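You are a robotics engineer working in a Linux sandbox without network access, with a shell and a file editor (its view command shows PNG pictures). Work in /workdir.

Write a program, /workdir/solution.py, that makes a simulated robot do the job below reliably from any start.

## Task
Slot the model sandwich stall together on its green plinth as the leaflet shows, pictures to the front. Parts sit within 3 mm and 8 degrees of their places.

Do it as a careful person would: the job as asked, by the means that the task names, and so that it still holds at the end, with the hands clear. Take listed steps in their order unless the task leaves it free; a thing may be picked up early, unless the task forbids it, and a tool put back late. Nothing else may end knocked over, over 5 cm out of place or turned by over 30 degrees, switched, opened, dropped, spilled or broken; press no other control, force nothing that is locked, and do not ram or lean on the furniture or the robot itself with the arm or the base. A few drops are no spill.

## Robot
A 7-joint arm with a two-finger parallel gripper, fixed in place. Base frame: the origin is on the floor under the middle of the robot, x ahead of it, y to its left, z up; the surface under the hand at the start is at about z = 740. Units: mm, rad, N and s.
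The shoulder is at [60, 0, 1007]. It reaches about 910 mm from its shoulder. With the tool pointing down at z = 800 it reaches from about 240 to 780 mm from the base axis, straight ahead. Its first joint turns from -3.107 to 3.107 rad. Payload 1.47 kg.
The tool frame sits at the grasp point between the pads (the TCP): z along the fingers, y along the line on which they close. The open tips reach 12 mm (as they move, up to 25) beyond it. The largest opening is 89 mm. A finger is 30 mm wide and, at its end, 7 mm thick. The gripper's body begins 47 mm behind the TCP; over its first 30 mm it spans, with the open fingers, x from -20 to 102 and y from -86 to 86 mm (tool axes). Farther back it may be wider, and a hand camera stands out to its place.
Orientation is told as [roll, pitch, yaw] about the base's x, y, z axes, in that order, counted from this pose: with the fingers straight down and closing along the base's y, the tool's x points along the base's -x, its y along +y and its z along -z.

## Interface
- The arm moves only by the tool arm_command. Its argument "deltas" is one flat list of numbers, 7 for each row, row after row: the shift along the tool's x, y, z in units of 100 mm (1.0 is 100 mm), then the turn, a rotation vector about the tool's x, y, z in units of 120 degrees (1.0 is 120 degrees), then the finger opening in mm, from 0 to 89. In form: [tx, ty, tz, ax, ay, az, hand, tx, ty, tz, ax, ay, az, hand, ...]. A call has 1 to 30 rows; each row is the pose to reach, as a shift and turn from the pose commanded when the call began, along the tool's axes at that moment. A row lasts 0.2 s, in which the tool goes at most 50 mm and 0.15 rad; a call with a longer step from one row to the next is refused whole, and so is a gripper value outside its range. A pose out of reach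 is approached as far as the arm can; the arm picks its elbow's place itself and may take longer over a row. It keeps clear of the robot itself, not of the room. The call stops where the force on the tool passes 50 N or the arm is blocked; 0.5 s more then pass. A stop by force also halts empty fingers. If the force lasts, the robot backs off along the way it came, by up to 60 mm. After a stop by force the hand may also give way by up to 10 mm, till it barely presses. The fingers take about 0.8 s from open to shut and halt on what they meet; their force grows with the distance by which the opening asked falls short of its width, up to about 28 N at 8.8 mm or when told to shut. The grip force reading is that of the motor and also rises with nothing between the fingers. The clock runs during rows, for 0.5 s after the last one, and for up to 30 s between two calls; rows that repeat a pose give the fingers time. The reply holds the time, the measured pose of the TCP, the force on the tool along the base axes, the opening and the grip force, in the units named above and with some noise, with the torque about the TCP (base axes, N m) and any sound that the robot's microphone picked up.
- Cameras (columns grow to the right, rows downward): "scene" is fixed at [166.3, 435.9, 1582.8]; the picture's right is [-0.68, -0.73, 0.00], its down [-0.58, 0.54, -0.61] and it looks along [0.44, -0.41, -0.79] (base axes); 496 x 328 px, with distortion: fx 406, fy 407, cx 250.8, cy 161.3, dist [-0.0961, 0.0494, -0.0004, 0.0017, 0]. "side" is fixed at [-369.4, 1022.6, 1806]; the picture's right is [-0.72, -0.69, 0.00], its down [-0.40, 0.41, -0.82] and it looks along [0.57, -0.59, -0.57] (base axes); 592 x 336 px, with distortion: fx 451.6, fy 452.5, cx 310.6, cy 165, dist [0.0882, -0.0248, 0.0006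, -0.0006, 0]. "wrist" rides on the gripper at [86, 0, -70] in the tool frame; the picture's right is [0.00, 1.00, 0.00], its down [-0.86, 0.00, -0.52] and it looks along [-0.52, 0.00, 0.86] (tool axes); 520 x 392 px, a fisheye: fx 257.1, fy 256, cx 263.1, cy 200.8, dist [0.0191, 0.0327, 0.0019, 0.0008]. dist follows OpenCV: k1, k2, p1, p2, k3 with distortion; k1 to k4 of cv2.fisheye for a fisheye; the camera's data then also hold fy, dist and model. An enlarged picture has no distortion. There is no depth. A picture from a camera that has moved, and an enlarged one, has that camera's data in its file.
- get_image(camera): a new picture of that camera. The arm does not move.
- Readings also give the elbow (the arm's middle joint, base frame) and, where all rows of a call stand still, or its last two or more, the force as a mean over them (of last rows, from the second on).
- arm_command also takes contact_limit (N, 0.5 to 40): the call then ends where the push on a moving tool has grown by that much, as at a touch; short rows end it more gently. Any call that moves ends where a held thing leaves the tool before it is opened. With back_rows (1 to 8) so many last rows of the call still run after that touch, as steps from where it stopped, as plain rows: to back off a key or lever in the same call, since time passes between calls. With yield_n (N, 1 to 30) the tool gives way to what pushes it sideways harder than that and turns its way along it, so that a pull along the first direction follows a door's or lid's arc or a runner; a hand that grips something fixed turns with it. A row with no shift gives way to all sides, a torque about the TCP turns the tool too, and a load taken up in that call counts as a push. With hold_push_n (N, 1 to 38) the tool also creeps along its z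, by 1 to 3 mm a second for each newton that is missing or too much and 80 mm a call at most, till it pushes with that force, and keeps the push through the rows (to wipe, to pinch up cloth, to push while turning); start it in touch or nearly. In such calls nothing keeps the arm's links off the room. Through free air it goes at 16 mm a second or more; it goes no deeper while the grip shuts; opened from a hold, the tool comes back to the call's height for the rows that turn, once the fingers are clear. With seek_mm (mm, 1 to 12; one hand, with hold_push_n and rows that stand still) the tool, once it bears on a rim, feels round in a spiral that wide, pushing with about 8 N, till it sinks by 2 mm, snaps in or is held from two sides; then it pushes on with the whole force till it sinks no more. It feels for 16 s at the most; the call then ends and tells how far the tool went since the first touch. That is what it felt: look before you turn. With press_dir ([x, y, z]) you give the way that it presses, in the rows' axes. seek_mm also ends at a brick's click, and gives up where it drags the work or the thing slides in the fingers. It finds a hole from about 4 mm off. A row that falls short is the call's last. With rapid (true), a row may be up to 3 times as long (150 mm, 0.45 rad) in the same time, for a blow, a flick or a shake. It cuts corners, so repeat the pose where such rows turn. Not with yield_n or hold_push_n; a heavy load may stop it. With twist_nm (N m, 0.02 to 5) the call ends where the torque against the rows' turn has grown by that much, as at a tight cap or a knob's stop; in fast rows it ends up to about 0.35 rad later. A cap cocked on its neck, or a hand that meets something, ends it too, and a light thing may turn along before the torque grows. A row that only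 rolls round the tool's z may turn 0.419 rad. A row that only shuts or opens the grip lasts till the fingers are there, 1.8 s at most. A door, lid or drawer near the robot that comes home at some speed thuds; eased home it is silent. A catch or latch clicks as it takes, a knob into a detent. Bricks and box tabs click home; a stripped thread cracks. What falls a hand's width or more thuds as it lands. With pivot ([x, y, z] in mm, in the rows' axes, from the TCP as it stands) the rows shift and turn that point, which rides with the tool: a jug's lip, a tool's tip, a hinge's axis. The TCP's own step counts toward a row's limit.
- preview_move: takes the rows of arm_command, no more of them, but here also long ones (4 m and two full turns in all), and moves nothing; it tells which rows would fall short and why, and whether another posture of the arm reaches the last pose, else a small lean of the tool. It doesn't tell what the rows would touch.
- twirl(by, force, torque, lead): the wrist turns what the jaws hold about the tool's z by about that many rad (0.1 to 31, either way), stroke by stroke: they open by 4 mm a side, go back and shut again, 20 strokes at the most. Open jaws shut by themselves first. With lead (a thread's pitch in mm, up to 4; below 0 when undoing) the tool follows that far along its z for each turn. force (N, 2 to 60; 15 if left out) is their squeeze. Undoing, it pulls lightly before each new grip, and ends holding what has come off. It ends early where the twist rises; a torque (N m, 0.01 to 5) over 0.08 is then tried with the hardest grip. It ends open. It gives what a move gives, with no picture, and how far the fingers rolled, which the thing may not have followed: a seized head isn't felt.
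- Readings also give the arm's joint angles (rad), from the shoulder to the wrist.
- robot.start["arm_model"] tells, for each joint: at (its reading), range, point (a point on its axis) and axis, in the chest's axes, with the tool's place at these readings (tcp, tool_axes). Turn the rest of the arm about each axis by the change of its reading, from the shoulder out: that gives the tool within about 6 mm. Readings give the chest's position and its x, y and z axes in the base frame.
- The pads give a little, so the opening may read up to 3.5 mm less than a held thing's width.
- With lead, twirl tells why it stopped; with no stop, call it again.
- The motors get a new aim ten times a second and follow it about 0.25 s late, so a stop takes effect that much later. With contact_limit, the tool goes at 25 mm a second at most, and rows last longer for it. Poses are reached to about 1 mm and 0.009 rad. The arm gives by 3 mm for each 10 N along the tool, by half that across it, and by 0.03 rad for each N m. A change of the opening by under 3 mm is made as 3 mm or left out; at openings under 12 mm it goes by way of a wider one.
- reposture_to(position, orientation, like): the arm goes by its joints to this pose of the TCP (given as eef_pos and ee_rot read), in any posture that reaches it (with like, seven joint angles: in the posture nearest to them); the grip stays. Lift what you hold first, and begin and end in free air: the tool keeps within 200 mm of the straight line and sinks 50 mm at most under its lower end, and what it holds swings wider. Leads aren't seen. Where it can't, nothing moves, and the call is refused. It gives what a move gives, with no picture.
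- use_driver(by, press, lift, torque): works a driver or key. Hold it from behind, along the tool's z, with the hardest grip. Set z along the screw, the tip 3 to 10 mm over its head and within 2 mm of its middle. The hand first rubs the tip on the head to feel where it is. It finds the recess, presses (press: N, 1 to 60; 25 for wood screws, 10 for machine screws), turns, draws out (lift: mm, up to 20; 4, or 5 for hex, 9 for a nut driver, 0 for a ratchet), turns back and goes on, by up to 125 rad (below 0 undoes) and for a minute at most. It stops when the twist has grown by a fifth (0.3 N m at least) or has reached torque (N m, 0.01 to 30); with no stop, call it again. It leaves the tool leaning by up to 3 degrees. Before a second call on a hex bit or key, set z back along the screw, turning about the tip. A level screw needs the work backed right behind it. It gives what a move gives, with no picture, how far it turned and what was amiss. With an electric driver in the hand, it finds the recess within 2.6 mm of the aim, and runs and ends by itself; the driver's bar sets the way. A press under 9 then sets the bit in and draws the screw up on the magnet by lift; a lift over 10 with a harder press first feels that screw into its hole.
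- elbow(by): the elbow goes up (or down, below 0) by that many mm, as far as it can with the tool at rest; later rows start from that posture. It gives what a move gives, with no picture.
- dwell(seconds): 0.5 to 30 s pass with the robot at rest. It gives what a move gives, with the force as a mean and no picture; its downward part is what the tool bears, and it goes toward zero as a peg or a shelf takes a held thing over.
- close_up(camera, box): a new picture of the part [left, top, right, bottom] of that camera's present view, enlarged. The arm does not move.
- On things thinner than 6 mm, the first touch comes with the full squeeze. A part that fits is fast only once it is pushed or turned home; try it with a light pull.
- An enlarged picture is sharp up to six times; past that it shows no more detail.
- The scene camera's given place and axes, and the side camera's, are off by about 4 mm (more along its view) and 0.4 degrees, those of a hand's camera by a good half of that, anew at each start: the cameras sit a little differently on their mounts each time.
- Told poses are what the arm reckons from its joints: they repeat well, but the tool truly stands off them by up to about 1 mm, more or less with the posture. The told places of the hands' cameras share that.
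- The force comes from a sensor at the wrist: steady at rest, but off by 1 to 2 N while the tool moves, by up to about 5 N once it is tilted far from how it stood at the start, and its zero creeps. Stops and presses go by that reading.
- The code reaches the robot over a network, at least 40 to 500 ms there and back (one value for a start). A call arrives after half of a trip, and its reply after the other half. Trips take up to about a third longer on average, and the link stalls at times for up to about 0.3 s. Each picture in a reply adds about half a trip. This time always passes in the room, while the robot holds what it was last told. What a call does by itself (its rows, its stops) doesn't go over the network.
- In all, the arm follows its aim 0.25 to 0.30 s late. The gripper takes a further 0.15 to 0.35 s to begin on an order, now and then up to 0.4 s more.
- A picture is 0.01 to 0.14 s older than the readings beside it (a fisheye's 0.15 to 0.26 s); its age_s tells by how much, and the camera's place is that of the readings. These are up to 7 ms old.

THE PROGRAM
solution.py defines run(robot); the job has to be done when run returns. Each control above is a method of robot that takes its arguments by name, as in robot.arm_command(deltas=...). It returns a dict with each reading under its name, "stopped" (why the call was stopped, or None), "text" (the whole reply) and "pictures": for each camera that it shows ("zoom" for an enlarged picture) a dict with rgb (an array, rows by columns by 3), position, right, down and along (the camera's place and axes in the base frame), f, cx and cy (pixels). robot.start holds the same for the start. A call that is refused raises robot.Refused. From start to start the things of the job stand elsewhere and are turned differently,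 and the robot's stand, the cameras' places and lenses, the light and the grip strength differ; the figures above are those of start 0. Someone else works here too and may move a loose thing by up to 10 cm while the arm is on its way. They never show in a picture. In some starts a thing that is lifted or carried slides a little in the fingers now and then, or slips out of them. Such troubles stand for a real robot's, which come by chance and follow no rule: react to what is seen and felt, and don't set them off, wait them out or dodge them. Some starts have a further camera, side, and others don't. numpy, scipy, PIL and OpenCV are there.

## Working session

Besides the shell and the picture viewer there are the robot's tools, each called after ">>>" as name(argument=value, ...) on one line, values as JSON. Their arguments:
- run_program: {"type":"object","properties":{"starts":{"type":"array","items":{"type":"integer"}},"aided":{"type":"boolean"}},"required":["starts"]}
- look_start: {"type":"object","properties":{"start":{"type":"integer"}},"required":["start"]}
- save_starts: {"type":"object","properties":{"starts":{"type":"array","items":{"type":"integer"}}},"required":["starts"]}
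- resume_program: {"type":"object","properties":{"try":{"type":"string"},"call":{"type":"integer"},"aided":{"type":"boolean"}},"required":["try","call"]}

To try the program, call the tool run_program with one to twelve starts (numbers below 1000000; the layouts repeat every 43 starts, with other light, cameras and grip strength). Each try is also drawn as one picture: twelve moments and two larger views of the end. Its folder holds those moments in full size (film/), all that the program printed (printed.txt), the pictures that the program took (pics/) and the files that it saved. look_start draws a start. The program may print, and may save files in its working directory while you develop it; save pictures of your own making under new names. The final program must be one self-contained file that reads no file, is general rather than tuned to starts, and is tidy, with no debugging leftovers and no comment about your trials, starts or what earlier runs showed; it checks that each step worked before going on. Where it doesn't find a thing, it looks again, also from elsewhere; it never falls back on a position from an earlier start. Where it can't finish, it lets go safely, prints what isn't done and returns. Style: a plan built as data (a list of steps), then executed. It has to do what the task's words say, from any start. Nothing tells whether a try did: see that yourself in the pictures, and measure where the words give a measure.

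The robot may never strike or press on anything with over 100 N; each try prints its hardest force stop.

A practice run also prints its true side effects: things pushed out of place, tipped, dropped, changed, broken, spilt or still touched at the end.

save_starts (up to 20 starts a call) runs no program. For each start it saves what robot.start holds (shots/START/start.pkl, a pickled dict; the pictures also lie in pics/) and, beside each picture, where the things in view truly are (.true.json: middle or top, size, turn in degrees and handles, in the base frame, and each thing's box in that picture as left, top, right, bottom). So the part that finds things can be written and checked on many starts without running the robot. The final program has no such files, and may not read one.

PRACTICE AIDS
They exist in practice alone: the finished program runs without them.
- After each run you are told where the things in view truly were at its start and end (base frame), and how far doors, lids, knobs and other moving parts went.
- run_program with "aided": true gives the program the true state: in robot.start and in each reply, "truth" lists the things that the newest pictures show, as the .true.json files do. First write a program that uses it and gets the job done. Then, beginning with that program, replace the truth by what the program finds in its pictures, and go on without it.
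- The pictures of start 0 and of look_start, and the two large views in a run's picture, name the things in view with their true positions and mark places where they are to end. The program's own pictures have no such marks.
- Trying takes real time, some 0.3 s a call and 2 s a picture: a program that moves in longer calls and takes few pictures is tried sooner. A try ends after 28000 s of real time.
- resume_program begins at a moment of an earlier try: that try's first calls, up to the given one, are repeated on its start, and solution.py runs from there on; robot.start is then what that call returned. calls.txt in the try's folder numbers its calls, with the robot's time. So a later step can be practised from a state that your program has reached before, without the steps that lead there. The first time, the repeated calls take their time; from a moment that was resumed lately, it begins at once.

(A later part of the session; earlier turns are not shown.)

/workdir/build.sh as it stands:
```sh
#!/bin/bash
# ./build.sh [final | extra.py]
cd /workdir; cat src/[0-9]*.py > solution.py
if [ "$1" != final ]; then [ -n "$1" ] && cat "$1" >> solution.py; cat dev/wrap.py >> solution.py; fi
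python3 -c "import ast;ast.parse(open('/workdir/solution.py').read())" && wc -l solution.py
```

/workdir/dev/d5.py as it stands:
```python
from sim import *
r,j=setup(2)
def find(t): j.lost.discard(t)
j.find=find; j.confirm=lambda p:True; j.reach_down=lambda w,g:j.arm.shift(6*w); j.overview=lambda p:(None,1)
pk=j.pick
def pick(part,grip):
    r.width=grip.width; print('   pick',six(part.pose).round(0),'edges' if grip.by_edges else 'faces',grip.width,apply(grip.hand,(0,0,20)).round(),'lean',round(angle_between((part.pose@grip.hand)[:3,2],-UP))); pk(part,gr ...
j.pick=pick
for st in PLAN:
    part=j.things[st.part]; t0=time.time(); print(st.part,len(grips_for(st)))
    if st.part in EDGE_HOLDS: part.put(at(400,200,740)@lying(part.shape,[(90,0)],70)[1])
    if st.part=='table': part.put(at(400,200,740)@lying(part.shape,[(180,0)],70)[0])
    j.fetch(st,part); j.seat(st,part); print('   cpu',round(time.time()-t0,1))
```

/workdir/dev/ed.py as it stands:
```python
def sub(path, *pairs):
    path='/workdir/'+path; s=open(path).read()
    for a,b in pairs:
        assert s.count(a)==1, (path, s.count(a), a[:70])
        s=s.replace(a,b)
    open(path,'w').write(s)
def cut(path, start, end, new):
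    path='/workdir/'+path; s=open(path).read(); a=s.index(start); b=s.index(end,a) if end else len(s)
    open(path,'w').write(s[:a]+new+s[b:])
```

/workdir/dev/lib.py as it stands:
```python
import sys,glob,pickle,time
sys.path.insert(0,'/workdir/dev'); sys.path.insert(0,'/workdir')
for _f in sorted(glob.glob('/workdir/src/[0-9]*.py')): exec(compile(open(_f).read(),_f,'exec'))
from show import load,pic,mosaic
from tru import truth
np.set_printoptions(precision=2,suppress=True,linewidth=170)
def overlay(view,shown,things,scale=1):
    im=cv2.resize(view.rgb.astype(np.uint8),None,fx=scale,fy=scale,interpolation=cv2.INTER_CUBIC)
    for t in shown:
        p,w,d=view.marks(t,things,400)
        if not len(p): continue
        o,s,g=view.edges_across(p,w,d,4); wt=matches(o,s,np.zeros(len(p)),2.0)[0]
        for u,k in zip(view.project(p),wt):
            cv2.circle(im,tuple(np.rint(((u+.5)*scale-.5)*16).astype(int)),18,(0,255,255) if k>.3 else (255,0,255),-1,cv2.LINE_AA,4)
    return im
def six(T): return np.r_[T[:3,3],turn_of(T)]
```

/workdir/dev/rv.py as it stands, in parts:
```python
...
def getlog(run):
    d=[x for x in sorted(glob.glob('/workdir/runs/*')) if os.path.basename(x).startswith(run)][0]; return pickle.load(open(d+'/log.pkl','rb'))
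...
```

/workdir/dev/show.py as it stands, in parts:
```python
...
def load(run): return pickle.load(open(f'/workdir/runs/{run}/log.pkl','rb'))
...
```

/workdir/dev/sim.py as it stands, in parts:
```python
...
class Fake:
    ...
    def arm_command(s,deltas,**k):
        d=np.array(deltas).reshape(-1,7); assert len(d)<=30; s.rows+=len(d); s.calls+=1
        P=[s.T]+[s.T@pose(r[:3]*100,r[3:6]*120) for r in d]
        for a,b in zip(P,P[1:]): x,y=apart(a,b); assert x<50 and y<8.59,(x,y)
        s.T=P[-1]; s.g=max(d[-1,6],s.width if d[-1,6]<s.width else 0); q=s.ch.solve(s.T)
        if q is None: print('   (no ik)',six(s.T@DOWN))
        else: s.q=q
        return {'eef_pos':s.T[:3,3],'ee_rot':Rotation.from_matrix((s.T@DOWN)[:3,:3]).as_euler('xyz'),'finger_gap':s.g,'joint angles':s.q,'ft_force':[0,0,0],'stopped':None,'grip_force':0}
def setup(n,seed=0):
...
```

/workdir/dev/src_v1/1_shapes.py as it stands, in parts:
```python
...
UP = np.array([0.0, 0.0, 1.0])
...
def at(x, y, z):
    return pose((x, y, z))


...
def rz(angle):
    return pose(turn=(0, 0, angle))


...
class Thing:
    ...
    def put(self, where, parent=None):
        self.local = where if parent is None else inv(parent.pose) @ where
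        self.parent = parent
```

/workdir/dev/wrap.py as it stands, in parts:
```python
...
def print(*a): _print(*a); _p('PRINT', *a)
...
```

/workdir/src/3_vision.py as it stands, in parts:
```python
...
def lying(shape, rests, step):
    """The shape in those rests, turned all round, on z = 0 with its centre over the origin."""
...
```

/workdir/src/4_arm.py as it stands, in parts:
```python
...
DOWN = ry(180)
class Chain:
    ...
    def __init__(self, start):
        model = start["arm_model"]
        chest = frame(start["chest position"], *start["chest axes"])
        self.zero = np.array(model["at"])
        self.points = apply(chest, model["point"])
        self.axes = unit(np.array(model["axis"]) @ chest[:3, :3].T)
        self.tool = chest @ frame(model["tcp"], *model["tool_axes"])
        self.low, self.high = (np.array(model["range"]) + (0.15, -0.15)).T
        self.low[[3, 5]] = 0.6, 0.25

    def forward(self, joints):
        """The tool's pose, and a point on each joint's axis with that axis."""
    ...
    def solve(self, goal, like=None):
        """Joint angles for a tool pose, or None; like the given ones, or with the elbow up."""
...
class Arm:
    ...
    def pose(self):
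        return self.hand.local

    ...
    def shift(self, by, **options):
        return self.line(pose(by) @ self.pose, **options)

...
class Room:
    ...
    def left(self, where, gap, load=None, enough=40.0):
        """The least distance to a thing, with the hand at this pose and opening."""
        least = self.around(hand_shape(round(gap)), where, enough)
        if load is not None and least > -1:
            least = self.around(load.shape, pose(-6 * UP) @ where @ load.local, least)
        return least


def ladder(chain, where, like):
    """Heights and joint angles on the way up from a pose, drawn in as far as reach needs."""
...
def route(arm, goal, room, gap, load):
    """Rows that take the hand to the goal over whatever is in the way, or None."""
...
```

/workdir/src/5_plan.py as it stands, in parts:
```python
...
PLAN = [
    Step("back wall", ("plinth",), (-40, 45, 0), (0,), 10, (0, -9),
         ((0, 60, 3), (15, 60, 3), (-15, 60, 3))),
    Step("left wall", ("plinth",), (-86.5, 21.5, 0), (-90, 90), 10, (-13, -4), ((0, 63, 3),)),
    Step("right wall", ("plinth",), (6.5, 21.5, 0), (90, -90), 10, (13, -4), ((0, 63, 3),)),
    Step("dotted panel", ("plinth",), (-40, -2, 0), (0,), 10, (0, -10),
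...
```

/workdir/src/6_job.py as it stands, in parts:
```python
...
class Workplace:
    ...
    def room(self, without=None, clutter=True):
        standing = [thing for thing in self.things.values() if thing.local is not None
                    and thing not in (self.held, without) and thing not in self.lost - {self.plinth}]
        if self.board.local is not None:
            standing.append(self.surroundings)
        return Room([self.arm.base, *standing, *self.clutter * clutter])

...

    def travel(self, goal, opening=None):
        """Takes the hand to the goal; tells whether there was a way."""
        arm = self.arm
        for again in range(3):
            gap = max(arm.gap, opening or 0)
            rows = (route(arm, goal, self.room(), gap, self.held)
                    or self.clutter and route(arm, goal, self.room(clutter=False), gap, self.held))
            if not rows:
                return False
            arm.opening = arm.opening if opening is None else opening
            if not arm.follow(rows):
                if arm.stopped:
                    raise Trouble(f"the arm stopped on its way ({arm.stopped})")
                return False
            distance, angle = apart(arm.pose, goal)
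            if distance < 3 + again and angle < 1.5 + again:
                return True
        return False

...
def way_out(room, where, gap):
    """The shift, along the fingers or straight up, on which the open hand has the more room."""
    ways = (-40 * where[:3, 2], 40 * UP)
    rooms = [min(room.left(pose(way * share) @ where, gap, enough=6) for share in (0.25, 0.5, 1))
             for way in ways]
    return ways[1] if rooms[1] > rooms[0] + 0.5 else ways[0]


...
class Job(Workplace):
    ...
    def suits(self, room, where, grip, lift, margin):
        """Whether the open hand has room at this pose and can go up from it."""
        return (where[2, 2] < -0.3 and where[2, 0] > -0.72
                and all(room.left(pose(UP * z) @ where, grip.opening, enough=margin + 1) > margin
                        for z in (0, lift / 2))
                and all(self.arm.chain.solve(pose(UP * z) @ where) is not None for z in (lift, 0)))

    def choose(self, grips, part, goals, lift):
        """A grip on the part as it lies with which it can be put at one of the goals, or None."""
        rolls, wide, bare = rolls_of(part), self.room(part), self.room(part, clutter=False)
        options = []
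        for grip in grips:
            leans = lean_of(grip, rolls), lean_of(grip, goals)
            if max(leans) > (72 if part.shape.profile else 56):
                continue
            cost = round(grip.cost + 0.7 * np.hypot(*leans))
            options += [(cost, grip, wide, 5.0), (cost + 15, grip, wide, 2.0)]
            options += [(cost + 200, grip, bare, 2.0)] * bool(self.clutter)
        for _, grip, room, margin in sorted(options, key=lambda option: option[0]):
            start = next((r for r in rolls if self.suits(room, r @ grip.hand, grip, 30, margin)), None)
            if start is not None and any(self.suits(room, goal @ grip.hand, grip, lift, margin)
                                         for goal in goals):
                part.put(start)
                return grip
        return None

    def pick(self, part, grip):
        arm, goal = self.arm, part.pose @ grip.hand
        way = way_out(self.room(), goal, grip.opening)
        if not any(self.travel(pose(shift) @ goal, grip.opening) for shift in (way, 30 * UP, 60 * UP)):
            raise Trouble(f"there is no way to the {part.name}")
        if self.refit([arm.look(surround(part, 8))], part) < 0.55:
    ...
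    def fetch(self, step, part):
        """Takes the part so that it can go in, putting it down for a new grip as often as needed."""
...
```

```bash
cd /workdir/dev; python3 - <<'E'
from ed import *
sub('src/6_job.py',
('''    def travel(self, goal, opening=None):
        """Takes the hand to the goal; tells whether there was a way."""
        arm = self.arm
        for again in range(3):
            gap = max(arm.gap, opening or 0)
            rows = (route(arm, goal, self.room(), gap, self.held)
                    or self.clutter and route(arm, goal, self.room(clutter=False), gap, self.held))
''','''    def way_to(self, goal, opening=None):
        gap = max(self.arm.gap, opening or 0)
        return (route(self.arm, goal, self.room(), gap, self.held)
                or self.clutter and route(self.arm, goal, self.room(clutter=False), gap, self.held))

    def travel(self, goal, opening=None):
        """Takes the hand to the goal; tells whether there was a way."""
        arm = self.arm
        for again in range(3):
            rows = self.way_to(goal, opening)
'''),
('''            if start is not None and any(self.suits(room, goal @ grip.hand, grip, lift, margin)
                                         for goal in goals):
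                part.put(start)
                return grip
        return None

    def pick(self, part, grip):
        arm, goal = self.arm, part.pose @ grip.hand
        way = way_out(self.room(), goal, grip.opening)
        if not any(self.travel(pose(shift) @ goal, grip.opening) for shift in (way, 30 * UP, 60 * UP)):
''','''            if (start is not None
                    and any(self.suits(room, goal @ grip.hand, grip, lift, margin) for goal in goals)
                    and any(self.way_to(near, grip.opening) for near in self.approaches(start, grip))):
                part.put(start)
                return grip
        return None

    def approaches(self, where, grip):
        """The poses from which the hand may go straight to its grip on a part."""
        goal = where @ grip.hand
        return [pose(shift) @ goal for shift in (way_out(self.room(), goal, grip.opening), 30 * UP, 60 * UP)]

    def pick(self, part, grip):
        arm = self.arm
        if not any(self.travel(near, grip.opening) for near in self.approaches(part.pose, grip)):
'''))
E
time python3 d5.py 2>&1 | tail -60
```

```text
Still running in the background as job /tmp/bash_jobs.1000/12e33cb26cd6 (pid 5029).
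```

```bash
kill -- -$(cat /tmp/bash_jobs.1000/12e33cb26cd6/pid); cd /workdir/dev; python3 - <<'E'
from ed import *
sub('dev/sim.py',("q=s.ch.solve(s.T)\n        if q is None: print('   (no ik)',six(s.T@DOWN))\n        else: s.q=q",
"q=s.q\n        for p in P[1:]:\n            q2=s.ch.solve(p,q)\n            if q2 is None: print('   (no ik)',six(p@DOWN),q); break\n            q=q2\n        s.q=q\n        if abs(q[[2,4,6]]).max()>3.11 or abs(q[5])>2.09 or q[3]>2.66: print('   (joint limit)',q)"))
E
cat > d7.py <<'E'
from sim import *
r,j=setup(2)
def find(t): j.lost.discard(t)
j.find=find; j.confirm=lambda p:True; j.reach_down=lambda w,g:j.arm.shift(6*w); j.overview=lambda p:(None,1)
for st in PLAN[:3]:
    part=j.things[st.part]; j.places[st.part]=at(*st.place)@rz(st.turns[0]); part.put(j.plinth.pose@j.places[st.part],j.plinth)
st=PLAN[3]; part=j.things[st.part]; part.put(at(400,200,740)@lying(part.shape,[(90,0)],70)[1])
tv=j.way_to; N=[0]
def way_to(goal,opening=None):
    a=j.arm.pose.copy(); q=j.arm.joints.copy(); ok=tv(goal,opening); print('way',six(a@DOWN),'->',six(goal@DOWN),bool(ok), q, j.arm.chain.solve(goal),flush=True)
    if not ok:
        room=j.room(); print('  room',room.left(a,j.arm.gap),room.left(goal,opening or j.arm.gap), [round(room.left(j.arm.chain.forward(qq)[0],j.arm.gap)) for h,qq in ladder(j.arm.chain,a,q)]); N[0]+=1
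        if N[0]>6: sys.exit()
    return ok
j.way_to=way_to
pk=j.pick
def pick(part,grip): r.width=grip.width; print('PICK'); pk(part,grip)
j.pick=pick
j.fetch(st,part)
E
timeout 100 python3 d7.py 2>&1 | tail -40; python3 -c "
import pickle;s=pickle.load(open('/workdir/shots/2/start.pkl','rb'));print(s['arm_model']['range'])"
```

```text
way [ 407.1 -220.1 1052.2    0.    -0.     0. ] -> [ 424.88  262.52  805.37  -36.29  -25.41 -105.38] True [-0.72 -0.23  0.14  2.04  0.03  1.33  2.55] [ 0.77  0.62  0.    1.68 -0.28  1.46 -0.34]
PICK
way [ 407.1 -220.1 1052.2    0.    -0.     0. ] -> [ 424.88  262.52  805.37  -36.29  -25.41 -105.38] True [-0.72 -0.23  0.14  2.04  0.03  1.33  2.55] [ 0.77  0.62  0.    1.68 -0.28  1.46 -0.34]
way [ 416.46  239.38  791.85  -36.29  -25.41 -105.38] -> [ 348.56  191.18  855.63   53.8    31.06 -110.3 ] True [ 0.63  0.58  0.14  1.79 -0.36  1.4  -0.28] [ 0.44 -0.41  0.    2.97  1.99  0.51 -2.45]
   (joint limit) [ 0.3  -0.42  0.14  2.98  1.98  0.56 -2.41]
   (joint limit) [ 0.29 -0.37  0.14  2.97  2.03  0.58 -2.49]
   (joint limit) [ 0.26 -0.24  0.14  2.95  2.14  0.63 -2.65]
   (joint limit) [ 0.26 -0.24  0.14  2.95  2.14  0.63 -2.65]
   (joint limit) [ 0.2  -0.5   0.14  3.07  1.89  0.64 -2.4 ]
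way [ 332.79  163.88  846.26   53.8    31.06 -110.3 ] -> [406.47 188.17 824.64  13.08  48.82 -28.05] True [ 0.2  -0.5   0.14  3.07  1.89  0.64 -2.4 ] [ 0.19  0.47  0.    1.95  0.53  1.47 -2.7 ]
PICK
way [ 332.79  163.88  846.26   53.8    31.06 -110.3 ] -> [406.47 188.17 824.64  13.08  48.82 -28.05] True [ 0.2  -0.5   0.14  3.07  1.89  0.64 -2.4 ] [ 0.19  0.47  0.    1.95  0.53  1.47 -2.7 ]
way [379.94 203.49 822.93  13.08  48.82 -28.05] -> [350.54 220.46 812.02 -10.47 -39.07 -28.76] True [ 0.11  0.42  0.14  2.06  0.52  1.39 -2.66] [ 0.96  0.    0.    2.64 -1.11  0.8  -0.74]
way [328.27 233.32 808.66 -10.47 -39.07 -28.76] -> [360. 215. 835.   0.  -0. 150.] True [ 0.9   0.01  0.14  2.63 -1.06  0.83 -0.7 ] [ 0.62 -0.11  0.    2.58  0.    0.66  1.15]
PICK
way [328.27 233.32 808.66 -10.47 -39.07 -28.76] -> [360. 215. 835.   0.  -0. 150.] True [ 0.9   0.01  0.14  2.63 -1.06  0.83 -0.7 ] [ 0.62 -0.11  0.    2.58  0.    0.66  1.15]
[[-3.05433, 3.05433], [-2.02458, 2.05949], [-3.05433, 3.05433], [-0.05236, 3.15905], [-3.05433, 3.05433], [-1.65806, 3.10669], [-3.05433, 3.05433]]
```

```bash
cd /workdir/dev; python3 - <<'E'
from ed import *
sub('dev/sim.py',("if abs(q[[2,4,6]]).max()>3.11 or abs(q[5])>2.09 or q[3]>2.66","if abs(q[[2,4,6]]).max()>3.03 or q[3]>2.9"))
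sub('src/4_arm.py',("        self.low[[3, 5]] = 0.6, 0.25\n","        self.low[[3, 5]], self.high[3] = (0.6, 0.25), 2.75\n"))
sub('dev/d5.py',("for st in PLAN:","""tv=j.way_to; N=[0]
def way_to(goal,opening=None):
    a=j.arm.pose.copy(); q=j.arm.joints.copy(); ok=tv(goal,opening)
    if not ok:
        print('no way',six(a@DOWN),'->',six(goal@DOWN), q, j.arm.chain.solve(goal),flush=True)
        room=j.room(); print('  room',room.left(a,j.arm.gap),room.left(goal,opening or j.arm.gap), [round(room.left(j.arm.chain.forward(qq)[0],j.arm.gap)) for h,qq in ladder(j.arm.chain,a,q)]); N[0]+=1
        if N[0]>12: sys.exit()
    return ok
j.way_to=way_to
for st in PLAN:"""))
E
timeout 200 python3 -u d5.py 2>&1 | tail -60
```

```text
back wall 444
no way [ 407.1 -220.1 1052.2    0.    -0.     0. ] -> [382.5  137.3  799.8   23.17 -33.09  67.28] [-0.72 -0.23  0.14  2.04  0.03  1.33  2.55] None
  room 40.0 32.23153110050916 [40, 40, 40, 40, 40, 40, 40, 40]
   pick [370. 211. 742.  78.  54.  54.] edges 74 [-28.  11.  37.] lean 38
no way [ 407.1 -220.1 1052.2    0.    -0.     0. ] -> [382.5  137.3  799.8   23.17 -33.09  67.28] [-0.72 -0.23  0.14  2.04  0.03  1.33  2.55] None
  room 40.0 32.23153110050916 [40, 40, 40, 40, 40, 40, 40, 40]
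   pick [328. 215. 788.   0.  90.   0.] faces 3 [ 2.  0. 58.] lean 40
   cpu 3.5
left wall 558
   pick [367. 212. 742.  78.  54.  54.] edges 42 [-0. 17. 55.] lean 45
   pick [360. 215. 750.   0.   0.  60.] faces 3 [ 0.  0. 60.] lean 0
   cpu 2.9
right wall 558
   pick [367. 212. 742.  78.  54.  54.] edges 42 [-0. 17. 30.] lean 45
   pick [360. 215. 750.   0.   0.  60.] faces 3 [ 0.  0. 60.] lean 0
   cpu 3.6
dotted panel 591
   pick [387. 205. 742.  78.  54.  54.] edges 32 [30. 17. 16.] lean 38
   pick [346. 215. 788. 127.  -0. 127.] faces 3 [-2.  0. 22.] lean 50
   pick [360. 265. 750.   0.   0. 180.] faces 3 [ 0.  0. 25.] lean 0
   cpu 5.7
counter 46
   pick [680. -10. 766.   0.   0. -90.] faces 24 [0. 0. 2.] lean 0
   cpu 1.4
roof 8
   pick [680. 117. 772.   0.   0. -90.] faces 13 [ 0.  0. 10.] lean 0
   cpu 1.0
sign 578
   pick [390. 204. 742.  78.  54.  54.] edges 62 [-0. 15.  1.] lean 45
   pick [360. 215. 750.   0.   0.  60.] faces 3 [ 0.  0. 17.] lean 0
   cpu 4.0
dark tree 432
   pick [371. 210. 742.  78.  54.  54.] edges 19 [-0. 18.  6.] lean 45
   pick [360. 215. 750.   0.   0.  60.] faces 3 [ 0.  0. 41.] lean 0
   cpu 4.7
pale tree 448
   pick [366. 212. 742.  78.  54.  54.] edges 48 [ 0.  8. 42.] lean 0
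   pick [329. 233. 742.  81.  47.  47.] edges 48 [-0. 16. 35.] lean 45
   pick [360. 215. 740.   0.   0.  60.] faces 3 [20.  0. 47.] lean 0
   cpu 6.4
table 158
   pick [400. 200. 767. 180.   0.   0.] faces 22 [-2.  0.  4.] lean 40
   pick [353. 219. 761. 121. -32. 101.] faces 34 [-1.  0. 23.] lean 30
   cpu 5.9
parasol 114
   pick [ 515. -189.  745.    0.    1.  145.] faces 46 [ 0.  0. 49.] lean 1
   cpu 2.6
chalkboard 488
   pick [386. 205. 742.  78.  54.  54.] edges 28 [ 0.  9. 34.] lean 0
   pick [347. 222. 742.  81.  47.  47.] edges 28 [-0. 18. 28.] lean 45
   pick [360. 215. 750.   0.   0.  60.] faces 3 [-4.  0. 36.] lean 0
   cpu 5.9
```

```bash
cd /workdir; ./build.sh dev/x.py
```

```text
1676 solution.py
```

>>> run_program(starts=[2,4], aided=true)

```text
start 2: the program ran to its end; ended at 435 s after 110 calls; force stops 0; side effects: none; picture: runs/020_start2/film.png
truly, at the start (base frame, mm): stall back wall middle [685.0, 265.0, 788.0], turned -90.0 degrees; stall side wall middle [600.0, 305.0, 791.0], turned -90.0 degrees; stall side wall middle [685.0, -175.0, 791.0], turned -90.0 degrees; dotted stall panel middle [600.0, -135.0, 770.0], turned -90.0 degrees; model chalkboard middle [515.0, -80.0, 771.0], turned -90.0 degrees; dark tree half middle [685.0, -100.0, 787.0], turned -90.0 degrees; stall counter middle [680.0, -10.0, 769.0], turned -90.0 degrees; striped stall roof middle [679.0, 117.0, 774.0], turned -90.0 degrees; stall sign middle [515.0, 265.0, 767.0], turned -90.0 degrees; pale tree half middle [600.0, 225.0, 780.0], turned -90.0 degrees; model table middle [515.0, -130.0, 764.0], turned -90.0 degrees; model parasol middle [515.0, -188.0, 783.0], turned -90.0 degrees; blue napkin middle [594.0, -408.0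, 764.0], its own corners [[649.0, -351.0, 779.0], [585.0, -361.0, 753.0], [542.0, -510.0, 773.0], [672.0, -435.0, 754.0]], 25% lying open; stall plinth middle [550.0, 65.0, 764.0], turned -90.0 degrees
truly, at the end (base frame, mm): stall back wall middle [685.0, 265.0, 788.0], turned -90.0 degrees; stall side wall middle [600.0, 305.0, 791.0], turned -90.0 degrees; stall side wall middle [685.0, -175.0, 791.0], turned -90.0 degrees; dotted stall panel middle [600.0, -135.0, 770.0], turned -90.0 degrees; model chalkboard middle [515.0, -80.0, 771.0], turned -90.0 degrees; dark tree half middle [685.0, -100.0, 787.0], turned -90.0 degrees; stall counter middle [680.0, -10.0, 769.0], turned -90.0 degrees; striped stall roof middle [679.0, 117.0, 774.0], turned -90.0 degrees; stall sign middle [515.0, 265.0, 767.0], turned -90.0 degrees; pale tree half middle [600.0, 225.0, 780.0], turned -90.0 degrees; model table middle [515.0, -130.0, 764.0], turned -90.0 degrees; model parasol middle [515.0, -188.0, 783.0], turned -90.0 degrees; stall plinth middle [571.0, 54.0, 764.0], turned -101.0 degrees; stall parts board middle [595.0, 65.0, 756.0], turned -90.0 degrees; stall leaflet middle [861.0, 67.0, 873.0], turned -93.0 degrees
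back wall: the arm stopped on its way (dropped for practice)
back wall: the fingers did not close on the back wall
back wall: there is no way to hold the back wall
back wall: there is no way to hold the back wall
back wall: there is no way to hold the back wall
not done: back wall
calls 110 time 435.1 pics 38 cpu 193

start 4: the program ran to its end; ended at 280 s after 109 calls; force stops 0; side effects: none; picture: runs/020_start4/film.png
truly, at the start (base frame, mm): stall back wall middle [685.0, 215.0, 788.0], turned -90.0 degrees; stall side wall middle [600.0, 255.0, 791.0], turned -90.0 degrees; stall side wall middle [685.0, -225.0, 791.0], turned -90.0 degrees; dotted stall panel middle [600.0, -185.0, 770.0], turned -90.0 degrees; model chalkboard middle [515.0, -130.0, 771.0], turned -90.0 degrees; dark tree half middle [685.0, -150.0, 787.0], turned -90.0 degrees; stall counter middle [680.0, -60.0, 769.0], turned -90.0 degrees; striped stall roof middle [679.0, 67.0, 774.0], turned -90.0 degrees; stall sign middle [515.0, 215.0, 767.0], turned -90.0 degrees; pale tree half middle [600.0, 175.0, 780.0], turned -90.0 degrees; model table middle [515.0, -180.0, 764.0], turned -90.0 degrees; model parasol middle [515.0, -238.0, 783.0], turned -90.0 degrees
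truly, at the end (base frame, mm): stall back wall middle [647.0, 183.0, 757.0], turned -88.0 degrees; stall side wall middle [600.0, 255.0, 791.0], turned -90.0 degrees; stall side wall middle [685.0, -225.0, 791.0], turned -90.0 degrees; dotted stall panel middle [600.0, -185.0, 770.0], turned -90.0 degrees; model chalkboard middle [515.0, -130.0, 771.0], turned -90.0 degrees; dark tree half middle [685.0, -150.0, 787.0], turned -90.0 degrees; stall counter middle [680.0, -60.0, 769.0], turned -90.0 degrees; striped stall roof middle [679.0, 67.0, 774.0], turned -90.0 degrees; stall sign middle [515.0, 215.0, 767.0], turned -90.0 degrees; pale tree half middle [600.0, 175.0, 780.0], turned -90.0 degrees; model table middle [515.0, -180.0, 764.0], turned -90.0 degrees; model parasol middle [515.0, -238.0, 783.0], turned -90.0 degrees; stall plinth middle [538.0, 10.0, 764.0], turned -84.0 degrees; stall parts board middle [595.0, 15.0, 756.0], turned -90.0 degrees; stall leaflet middle [871.0, -22.0, 873.0], turned -89.0 degrees; blue napkin middle [594.0, -458.0, 764.0], its own corners [[649.0, -401.0, 779.0], [585.0, -411.0, 753.0], [542.0, -560.0, 773.0], [672.0, -485.0, 754.0]], 25% lying open
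back wall: the arm stopped on its way (dropped for practice)
back wall: the fingers did not close on the back wall
back wall: the back wall is not where it was
back wall: the fingers did not close on the back wall
back wall: the back wall is not where it was
not done: back wall
calls 109 time 280.0 pics 38 cpu 69
```

```bash
cd /workdir; for s in 2 4; do echo "== $s"; grep -v "fit#" runs/020_start$s/trace.txt | awk '/INJECT/{f=1} f' | cut -c1-190 | head -75; done
```

```text
== 2
[40 106] INJECT DROP back wall [684.39 263.78 827.27]
[41 108] @arm 4 [684.7 264.5 872.7] [  0.2   0.1 -90. ] F [0.2 0.  0. ] g 10.7 0.1  
[42 110] @arm 4 [684.7 264.5 872.7] [  0.2   0.1 -90. ] F [0.1 0.  0.3] g 0.0 20.1  
[42 110] PRINT back wall: the arm stopped on its way (dropped for practice)
[42 110] >> recover
[43 112] @arm 5 [684.7 264.5 872.7] [  0.2   0.1 -90. ] F [ 0.1 -0.1  0.1] g 0.0 19.5  
[44 114] @arm 8 cont=10 [684.4 264.8 902.7] [  0.2   0.1 -90. ] F [ 0.2  0.  -0.2] g 0.0 19.6  
[44 114] >> find back wall
[45 120] @arm 24 [684.5 206.4 984.3] [ -4.5 -12.5 110.4] F [ 0.8 -0.6  0.3] g 0.0 19.7  
[46 122] @arm 5 [683.9 199.5 995.7] [  0.4 -14.8  90.1] F [ 0.3 -0.7  0.2] g 0.0 19.5  
[47 122] >> examine back wall
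[47 122] << examine (array([724.49, 527.68, 741.28]), False) cpu 0.2
[47 122] >> examine back wall
[48 131] @arm 10 [641.2 425.1 939. ] [ -0.1 -29.5  89.9] F [ 0.5 -1.   0.1] g 0.0 19.4  
[49 131] << examine (array([640.49, 531.68, 741.28]), False) cpu 6.3
[49 131] >> examine back wall
[50 139] @arm 3 [627.9 421.  938.6] [ -0.3 -30.2  90. ] F [ 0.6 -1.  -0.1] g 0.0 19.1  
[51 139] << examine (array([628.49, 527.68, 741.28]), False) cpu 7.7
[52 153] @arm 24 [619.  363.2 980.5] [  -1.7    3.2 -108.4] F [ 0.1 -0.1  0.1] g 0.0 19.4  
[53 155] @arm 5 [620.5 348.8 988.2] [ -0.5   0.2 -90.5] F [0.2 0.4 0. ] g 0.0 19.6  
[54 155] >> examine back wall
[55 164] @arm 11 [521.5 112.2 939. ] [  0.5   0.3 -89.6] F [0.3 0.1 0. ] g 0.0 19.1  
[57 168] @arm 16 [498.1 134.4 940.3] [   0.1    0.  -180. ] F [0.2 0.4 0. ] g 0.0 19.4  
[58 168] << examine (array([520.  , 134.  , 773.28]), False) cpu 18.2
[58 168] >> examine back wall
[59 191] @arm 16 [524.2  91.9 940.2] [  0.1   0.  -90.3] F [0.2 0.  0.1] g 0.0 19.3  
[61 196] @arm 16 [501.8 113.3 939.7] [   0.3    0.4 -179.5] F [ 0.2 -0.3 -0.1] g 0.0 19.6  
[62 196] << examine (array([524.  , 114.  , 773.28]), False) cpu 18.1
[62 196] >> examine back wall
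[62 196] << examine (array([736.  , 526.  , 741.28]), False) cpu 0.3
[63 219] @arm 16 [ 620.3   98.9 1004. ] [  0.    0.1 -90.3] F [ 0.1 -0.1  0. ] g 0.0 19.5  
[64 219] >> examine back wall
[65 226] @arm 5 [567.8  90.1 939.6] [ -0.2   0.  -89.8] F [ 0.2  0.  -0.1] g 0.0 19.5  
[67 231] @arm 16 [546.1 112.  939.8] [   0.1    0.4 -179.8] F [0.4 0.  0.1] g 0.0 19.1  
[69 231]    TRUTH back wall true[685. 265. 788.] y-90.0 t0 err[-135.4 -166.6  -17.7]
[69 231] << examine (array([568.  , 112.  , 773.28]), True) cpu 22.2
[69 231] << find (array([549.59,  98.4 , 770.31]), 93, []) cpu 86.9
[69 231] >> choose 
[69 231] << choose None cpu 0.0
[69 231] >> choose 
[69 231] << choose None cpu 0.2
[69 231] >> choose 
[69 231] << choose (array([ -42.99,   26.58,   37.  ,   41.77, -100.84, -100.84]), 74) cpu 0.6
[69 231] >> pick back wall
[70 260] @arm 20 [541.8 166.4 828.7] [-4.3 41.3 87.4] F [-0.9  1.4 -0.6] g 86.1 0.1  
[71 260]    TRUTH back wall true[685. 265. 788.] y-90.0 t0 err[-135.4 -166.6  -17.7]
[72 263] @arm 5 cont=5 [542.1 142.1 805.2] [-5.5 41.9 87. ] F [-0.8  1.5 -0.9] g 86.1 0.0  
[73 265] @arm 3 cont=5 [542.3 138.4 801.6] [-6.1 41.7 86.1] F [-0.8  1.4 -0.9] g 86.1 0.0  
[74 267] @arm 11 cont=2 [542.7 138.7 795.9] [-6.  41.7 86.2] F [-0.8  1.7  0.1] g 86.1 0.0 stopped in row 6: the force on the tool changed by as much a 
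[75 268] @arm 3 [542.6 140.9 799.3] [-6.1 41.6 86.1] F [-0.8  1.3 -0.9] g 86.1 0.1  
[76 271] @arm 4 [543.3 141.6 800.8] [-6.  41.5 86.1] F [-1.7  1.1  2.6] g 0.0 19.7  
[76 271] PRINT back wall: the fingers did not close on the back wall
[76 271] >> recover
[77 273] @arm 5 [543.3 141.6 800.8] [-6.  41.5 86.1] F [-1.7  1.3  2.7] g 0.0 19.4  
[78 275] @arm 4 [544.2 141.7 801.1] [-6.2 41.6 85.9] F [-0.1  0.5  3. ] g 9.9 0.0  
[79 278] @arm 8 cont=10 [542.6 142.  828.9] [-6.  41.5 86.1] F [-0.8  1.3 -0.9] g 9.9 0.0  
[79 278] >> find back wall
[80 284] @arm 26 [550.3 101.6 994.7] [   0.1   -5.7 -112.1] F [-0.1  0.1  0.1] g 9.9 0.1  
[81 286] @arm 6 [ 550.2   97.5 1020.1] [  0.2   0.2 -90.3] F [ 0.   0.1 -0.1] g 9.9 0.1  
[82 286]    TRUTH plinth true[571.  54. 764.] y-101.0 t0 err[-21.   10.4  -0.2]
[82 286] >> examine back wall
[83 293] @arm 5 [582.3  75.3 940.2] [ -0.1   0.2 -89.9] F [ 0.  -0.2  0. ] g 9.9 0.0  
[84 293]    TRUTH plinth true[571.  54. 764.] y-101.0 t0 err[-21.   10.4  -0.2]
[85 298] @arm 16 [560.2  98.  940. ] [   0.2    0.1 -179.7] F [ 0.1 -0.1  0. ] g 9.9 0.1  
[86 298]    TRUTH plinth true[571.  54. 764.] y-101.0 t0 err[-21.   10.4  -0.2]
[86 298] << examine (array([582.02,  97.48, 773.28]), False) cpu 20.9
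[86 298] >> examine back wall
[87 324] @arm 18 [ 549.3 -128.5  923.6] [  0.3   0.4 -90.5] F [ 0.1 -0.2  0.3] g 9.9 0.1  
[88 324]    TRUTH plinth true[571.  54. 764.] y-101.0 t0 err[-21.   10.4  -0.2]
[89 329] @arm 16 [ 527.7 -106.9  924.2] [   0.1    0.1 -179.5] F [-0.1  0.   0.2] g 9.9 0.0  
[90 329]    TRUTH plinth true[571.  54. 764.] y-101.0 t0 err[-21.   10.4  -0.2]
[90 329] << examine (array([ 550.02, -106.52,  757.28]), False) cpu 19.4
[90 329] >> examine back wall
[91 353] @arm 16 [631.1  87.2 922.9] [  0.   -0.3 -90.3] F [-0.3  0.   0.4] g 9.9 0.0  
[92 353]    TRUTH plinth true[571.  54. 764.] y-101.0 t0 err[-21.   10.4  -0.2]
== 4
[38 89] INJECT DROP back wall [675.17 183.67 844.07]
[39 91] @arm 4 [676.5 182.1 889.3] [ -0.4   0.5 -90.2] F [0.2 0.  0.1] g 10.9 0.0  
[40 93] @arm 4 [676.5 182.1 889.3] [ -0.4   0.5 -90.2] F [0.2 0.1 0.2] g 0.0 22.9  
[40 93] PRINT back wall: the arm stopped on its way (dropped for practice)
[40 93] >> recover
[41 95] @arm 5 [676.5 182.1 889.2] [ -0.4   0.5 -90.2] F [ 0.1  0.  -0.1] g 0.0 21.8  
[42 97] @arm 8 cont=10 [676.  181.6 919.3] [ -0.4   0.5 -90.2] F [ 0.5  0.  -0.4] g 0.0 22.9  
[42 97] >> find back wall
[43 100] @arm 5 [ 676.7  183.5 1003. ] [ -0.2  -0.2 -89.7] F [-0.1  0.2  0. ] g 0.0 22.9  
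[44 100] >> examine back wall
[45 107] @arm 9 [563.4  61.1 939. ] [  0.1   0.2 -90.4] F [ 0.1  0.5 -0.1] g 0.0 22.6  
[47 111] @arm 16 [542.2  83.3 939.3] [  -0.1    0.  -179.7] F [ 0.5 -0.2  0.4] g 0.0 23.1  
[48 111] << examine (array([563.97,  83.16, 772.73]), False) cpu 12.7
[48 111] >> examine back wall
[49 128] @arm 16 [543.8  53.  939.5] [ -0.3   0.3 -90.3] F [-0.1  0.1  0. ] g 0.0 22.9  
[51 132] @arm 16 [521.7  74.2 940.1] [  -0.2    0.  -179.9] F [ 0.2 -0.5 -0.3] g 0.0 23.0  
[53 132]    TRUTH back wall true[647. 183. 757.] y-88.0 t90 err[-108.6 -142.9   14.9]
[53 132] << examine (array([543.97,  75.16, 772.73]), True) cpu 2.3
[53 132] << find (array([538.44,  40.07, 771.86]), 92, []) cpu 19.3
[53 132] >> choose 
[53 132] << choose None cpu 0.0
[53 132] >> choose 
[53 132] << choose None cpu 0.3
[53 132] >> choose 
[53 132] << choose (array([-40.28,  26.78,  37.  , -86.39, -29.75,  29.75]), 74) cpu 0.9
[53 132] >> pick back wall
[54 140] @arm 12 [601.6  48.4 831.1] [  2.9 -37.  179.3] F [ 0.5 -0.1  0.8] g 85.6 0.1  
[55 140]    TRUTH back wall true[647. 183. 757.] y-88.0 t90 err[-108.6 -142.9   14.9]
[56 143] @arm 5 cont=5 [583.   45.9 801. ] [   0.2  -37.3 -179.1] F [ 0.3 -0.5  0.8] g 85.6 0.1  
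[57 144] @arm 3 cont=5 [579.5  44.7 798.5] [   0.2  -37.3 -179.2] F [ 0.  -0.2  0.2] g 85.6 0.1  
[58 147] @arm 10 cont=2 [580.   45.1 791.5] [   0.1  -37.3 -179.1] F [ 0.  -0.5  1. ] g 85.6 0.3 stopped in row 7: the force on the tool changed by as much a 
[59 148] @arm 3 [581.9  45.5 794.7] [   0.5  -37.3 -179.5] F [ 0.7 -0.2  0.4] g 85.6 0.1  
[60 151] @arm 4 [584.   46.6 800.1] [   0.2  -36.7 -179.2] F [2.6 2.2 9.3] g 0.0 21.7  
[60 151] PRINT back wall: the fingers did not close on the back wall
[60 151] >> recover
[61 152] @arm 5 [584.   46.6 800.1] [   0.2  -36.7 -179.2] F [2.4 2.1 9.2] g 0.0 22.1  
[62 155] @arm 4 [584.3  46.1 800.6] [   0.2  -36.8 -179.2] F [ 0.4 -1.6  2.5] g 9.6 0.0  
[63 157] @arm 8 cont=10 [582.8  44.8 824.9] [   0.3  -37.5 -179.2] F [ 0.4 -0.4 -0.1] g 9.9 0.0  
[63 157] >> find back wall
[64 162] @arm 17 [ 539.9   39.8 1020.5] [  0.    0.  -90.3] F [ 0.4  0.  -0.2] g 9.9 0.1  
[65 162] >> examine back wall
[66 168] @arm 5 [564.1  37.1 938.3] [  0.    0.  -90.3] F [ 0.5 -0.1  0.2] g 9.9 0.0  
[68 172] @arm 16 [542.9  59.4 939.1] [  -0.2   -0.3 -179.5] F [0.7 0.1 0.3] g 9.9 0.1  
[69 172] << examine (array([564.71,  59.77, 772.73]), False) cpu 12.2
[69 172] >> examine back wall
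[70 189] @arm 16 [552.8  37.2 939.4] [ -0.1   0.2 -90.3] F [ 0.5  0.3 -0.1] g 9.9 0.1  
[72 193] @arm 16 [530.1  59.6 939.3] [  0.1   0.1 179.9] F [ 0.4 -0.2 -0.1] g 9.9 0.1  
[74 193]    TRUTH back wall true[647. 183. 757.] y-88.0 t90 err[-108.8 -144.1   13.9]
[74 193] << examine (array([552.71,  59.77, 772.73]), True) cpu 2.1
[74 193] << find (array([538.24,  38.94, 770.87]), 91, []) cpu 18.1
[74 193] >> choose 
[74 193] << choose None cpu 0.0
[74 193] >> choose 
[74 193] << choose None cpu 0.2
[74 193] >> choose 
[74 193] << choose (array([-40.28,  26.78,  37.  , -86.39, -29.75,  29.75]), 74) cpu 1.0
[74 193] >> pick back wall
[75 201] @arm 13 [602.2  46.3 828.4] [  1.2 -38.2 179.4] F [ 0.8 -0.3  0.1] g 86.1 0.1  
[76 201]    TRUTH back wall true[647. 183. 757.] y-88.0 t90 err[-108.8 -144.1   13.9]
[76 201] PRINT back wall: the back wall is not where it was
[76 201] >> recover
[77 203] @arm 5 [602.2  46.3 828.4] [  1.2 -38.2 179.4] F [ 0.6 -0.2  0.4] g 86.1 0.1  
[78 205] @arm 4 [602.2  46.3 828.4] [  1.2 -38.2 179.4] F [ 0.6 -0.5  0.2] g 86.1 0.1  
[79 207] @arm 8 cont=10 [602.9  45.6 858.3] [  1.2 -38.2 179.4] F [ 0.5 -0.2  0.3] g 86.1 0.1  
[79 207] >> find back wall
[80 212] @arm 17 [ 538.3   37.3 1020.2] [ -0.4   0.4 -90. ] F [0.2 0.  0. ] g 86.1 0.1  
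[81 212] >> examine back wall
[82 218] @arm 5 [566.4  37.1 939.1] [ -0.2   0.2 -90. ] F [0.7 0.  0.1] g 86.1 0.1  
[84 223] @arm 16 [544.2  58.4 939.4] [   0.    -0.2 -179.9] F [0.3 0.  0.3] g 86.1 0.1  
[86 223]    TRUTH back wall true[647. 183. 757.] y-88.0 t90 err[ -97.  -135.    13.5]
[86 223] << examine (array([566.24,  58.94, 772.73]), True) cpu 2.6
[86 223] << find (array([550.04,  48.01, 770.53]), 86, []) cpu 7.0
[86 223] >> choose 
[86 223] << choose None cpu 0.0
[86 223] >> choose 
```

View /workdir/runs/020_start2/film.png

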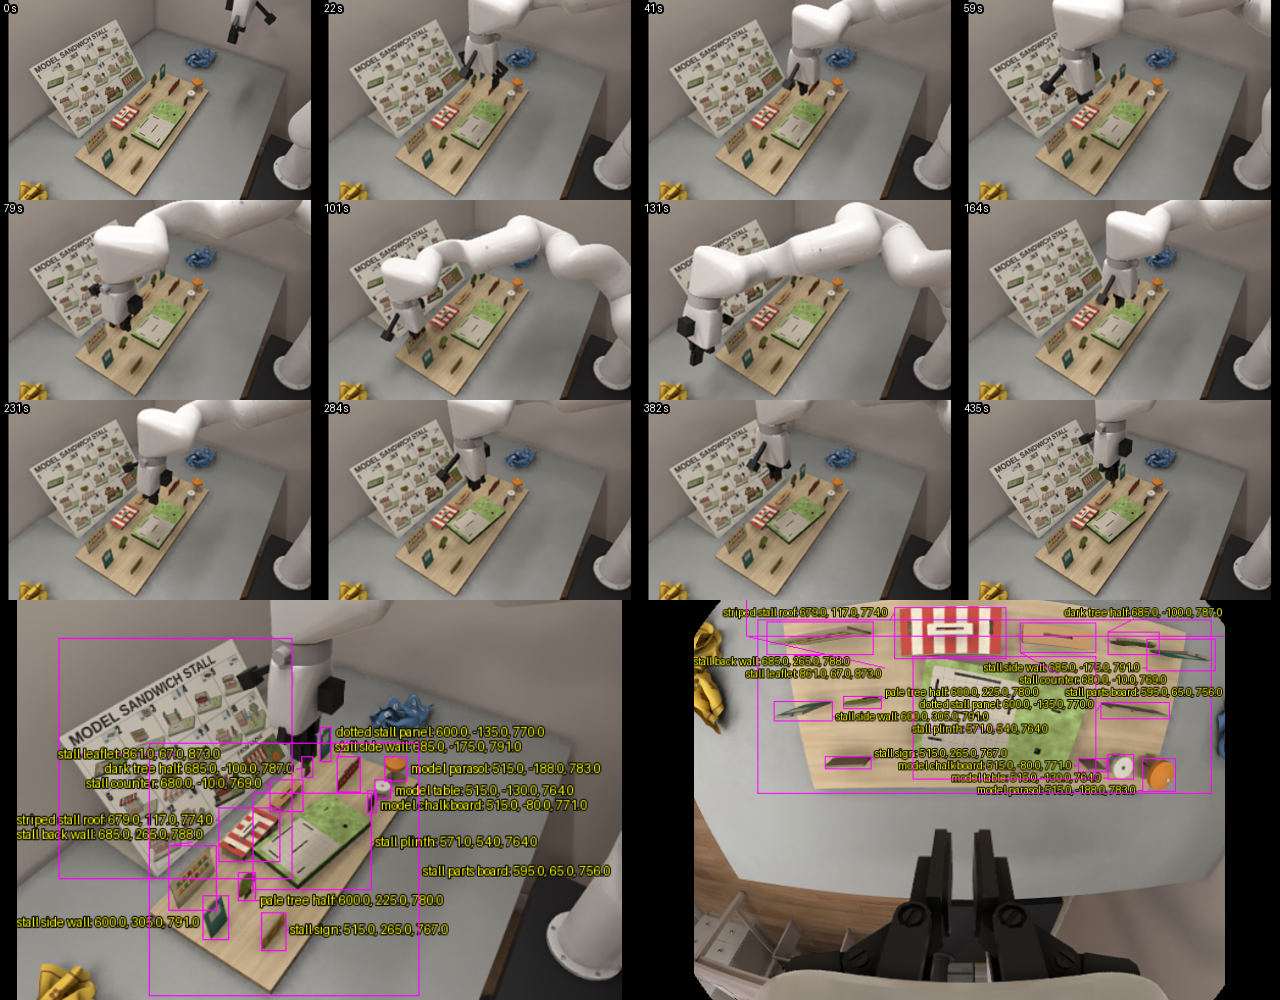

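```bash
cd /workdir/dev; python3 - <<'E'
from rv import *
L=getlog('020_start4')
for i,v in enumerate(L['views'][:22]): print(i,v['camera'],v['call'],v['lens']['rgb'].shape,round(v['lens']['f']))
E
python3 rv.py 020_start4 3 500 v8 v9 v10 v11 v12 v13
```

```text
0 wrist 2 (520, 520, 3) 327
1 wrist 4 (520, 520, 3) 343
2 wrist 6 (520, 520, 3) 342
3 wrist 11 (520, 520, 3) 434
4 wrist 13 (520, 520, 3) 365
5 wrist 15 (520, 520, 3) 428
6 wrist 18 (520, 520, 3) 344
7 wrist 20 (520, 520, 3) 346
8 scene 21 (324, 496, 3) 516
9 wrist 23 (520, 520, 3) 1413
10 wrist 25 (520, 520, 3) 1288
11 wrist 28 (520, 520, 3) 470
12 wrist 31 (520, 520, 3) 468
13 wrist 33 (520, 520, 3) 629
14 wrist 44 (520, 520, 3) 322
15 wrist 46 (520, 520, 3) 500
16 wrist 48 (520, 520, 3) 496
17 wrist 50 (520, 520, 3) 501
18 wrist 52 (520, 520, 3) 499
19 wrist 53 (520, 520, 3) 283
20 wrist 55 (520, 520, 3) 748
21 wrist 65 (520, 520, 3) 325
```

View /workdir/m.png

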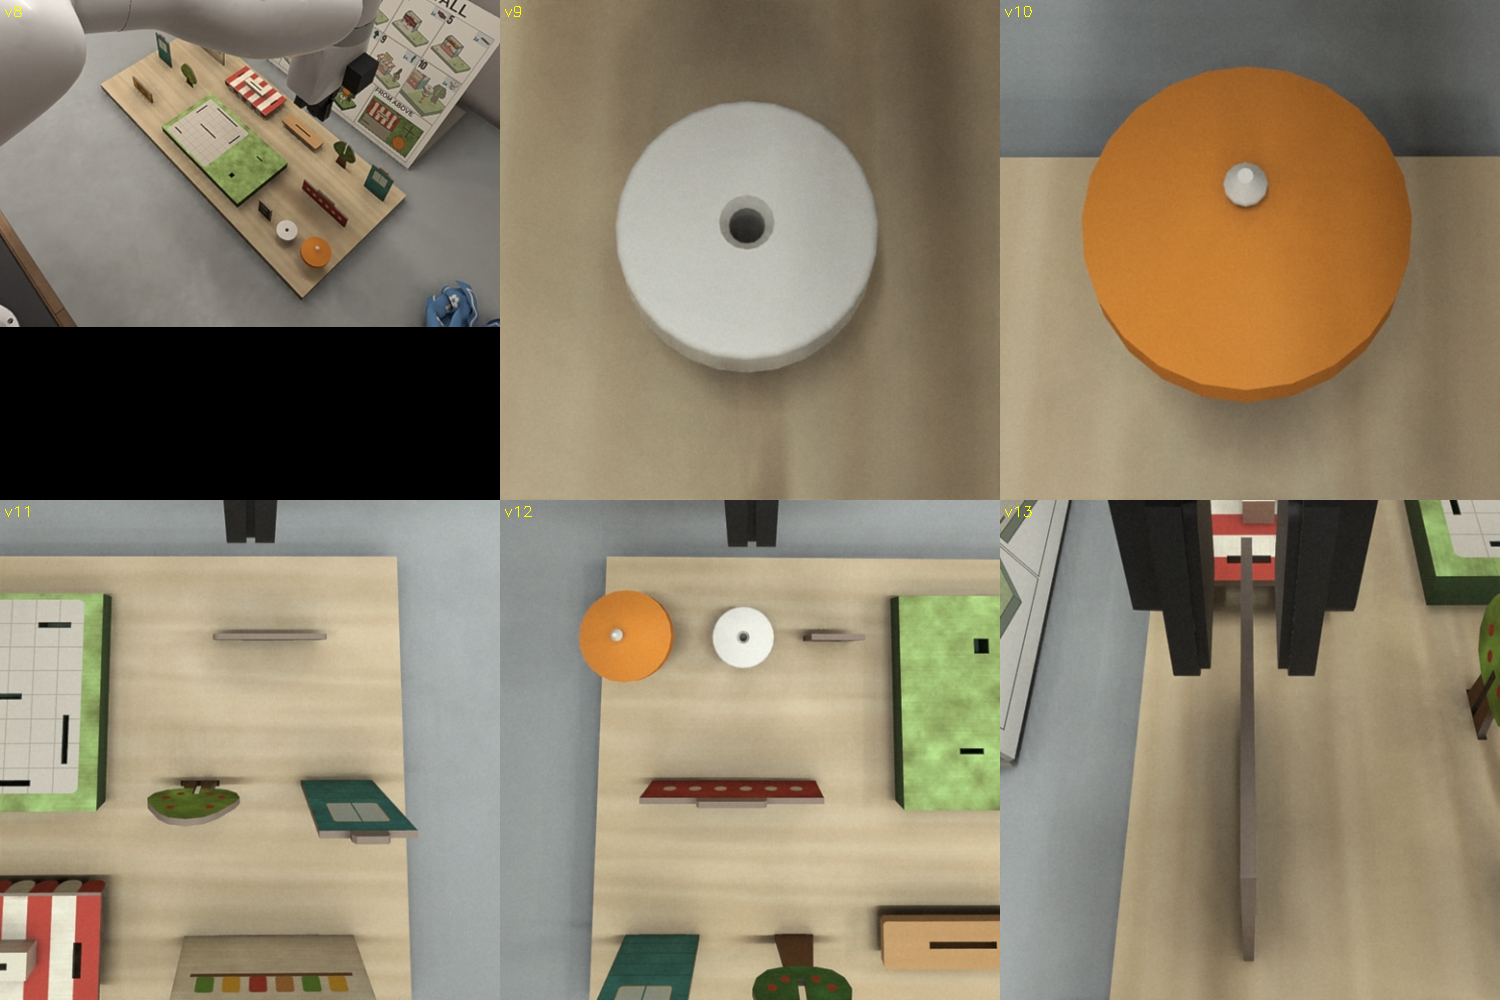

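```bash
cd /workdir/dev; python3 rv.py 020_start4 3 500 v14 v6 v7 v15 v16 v0
```

```text
(no output)
```

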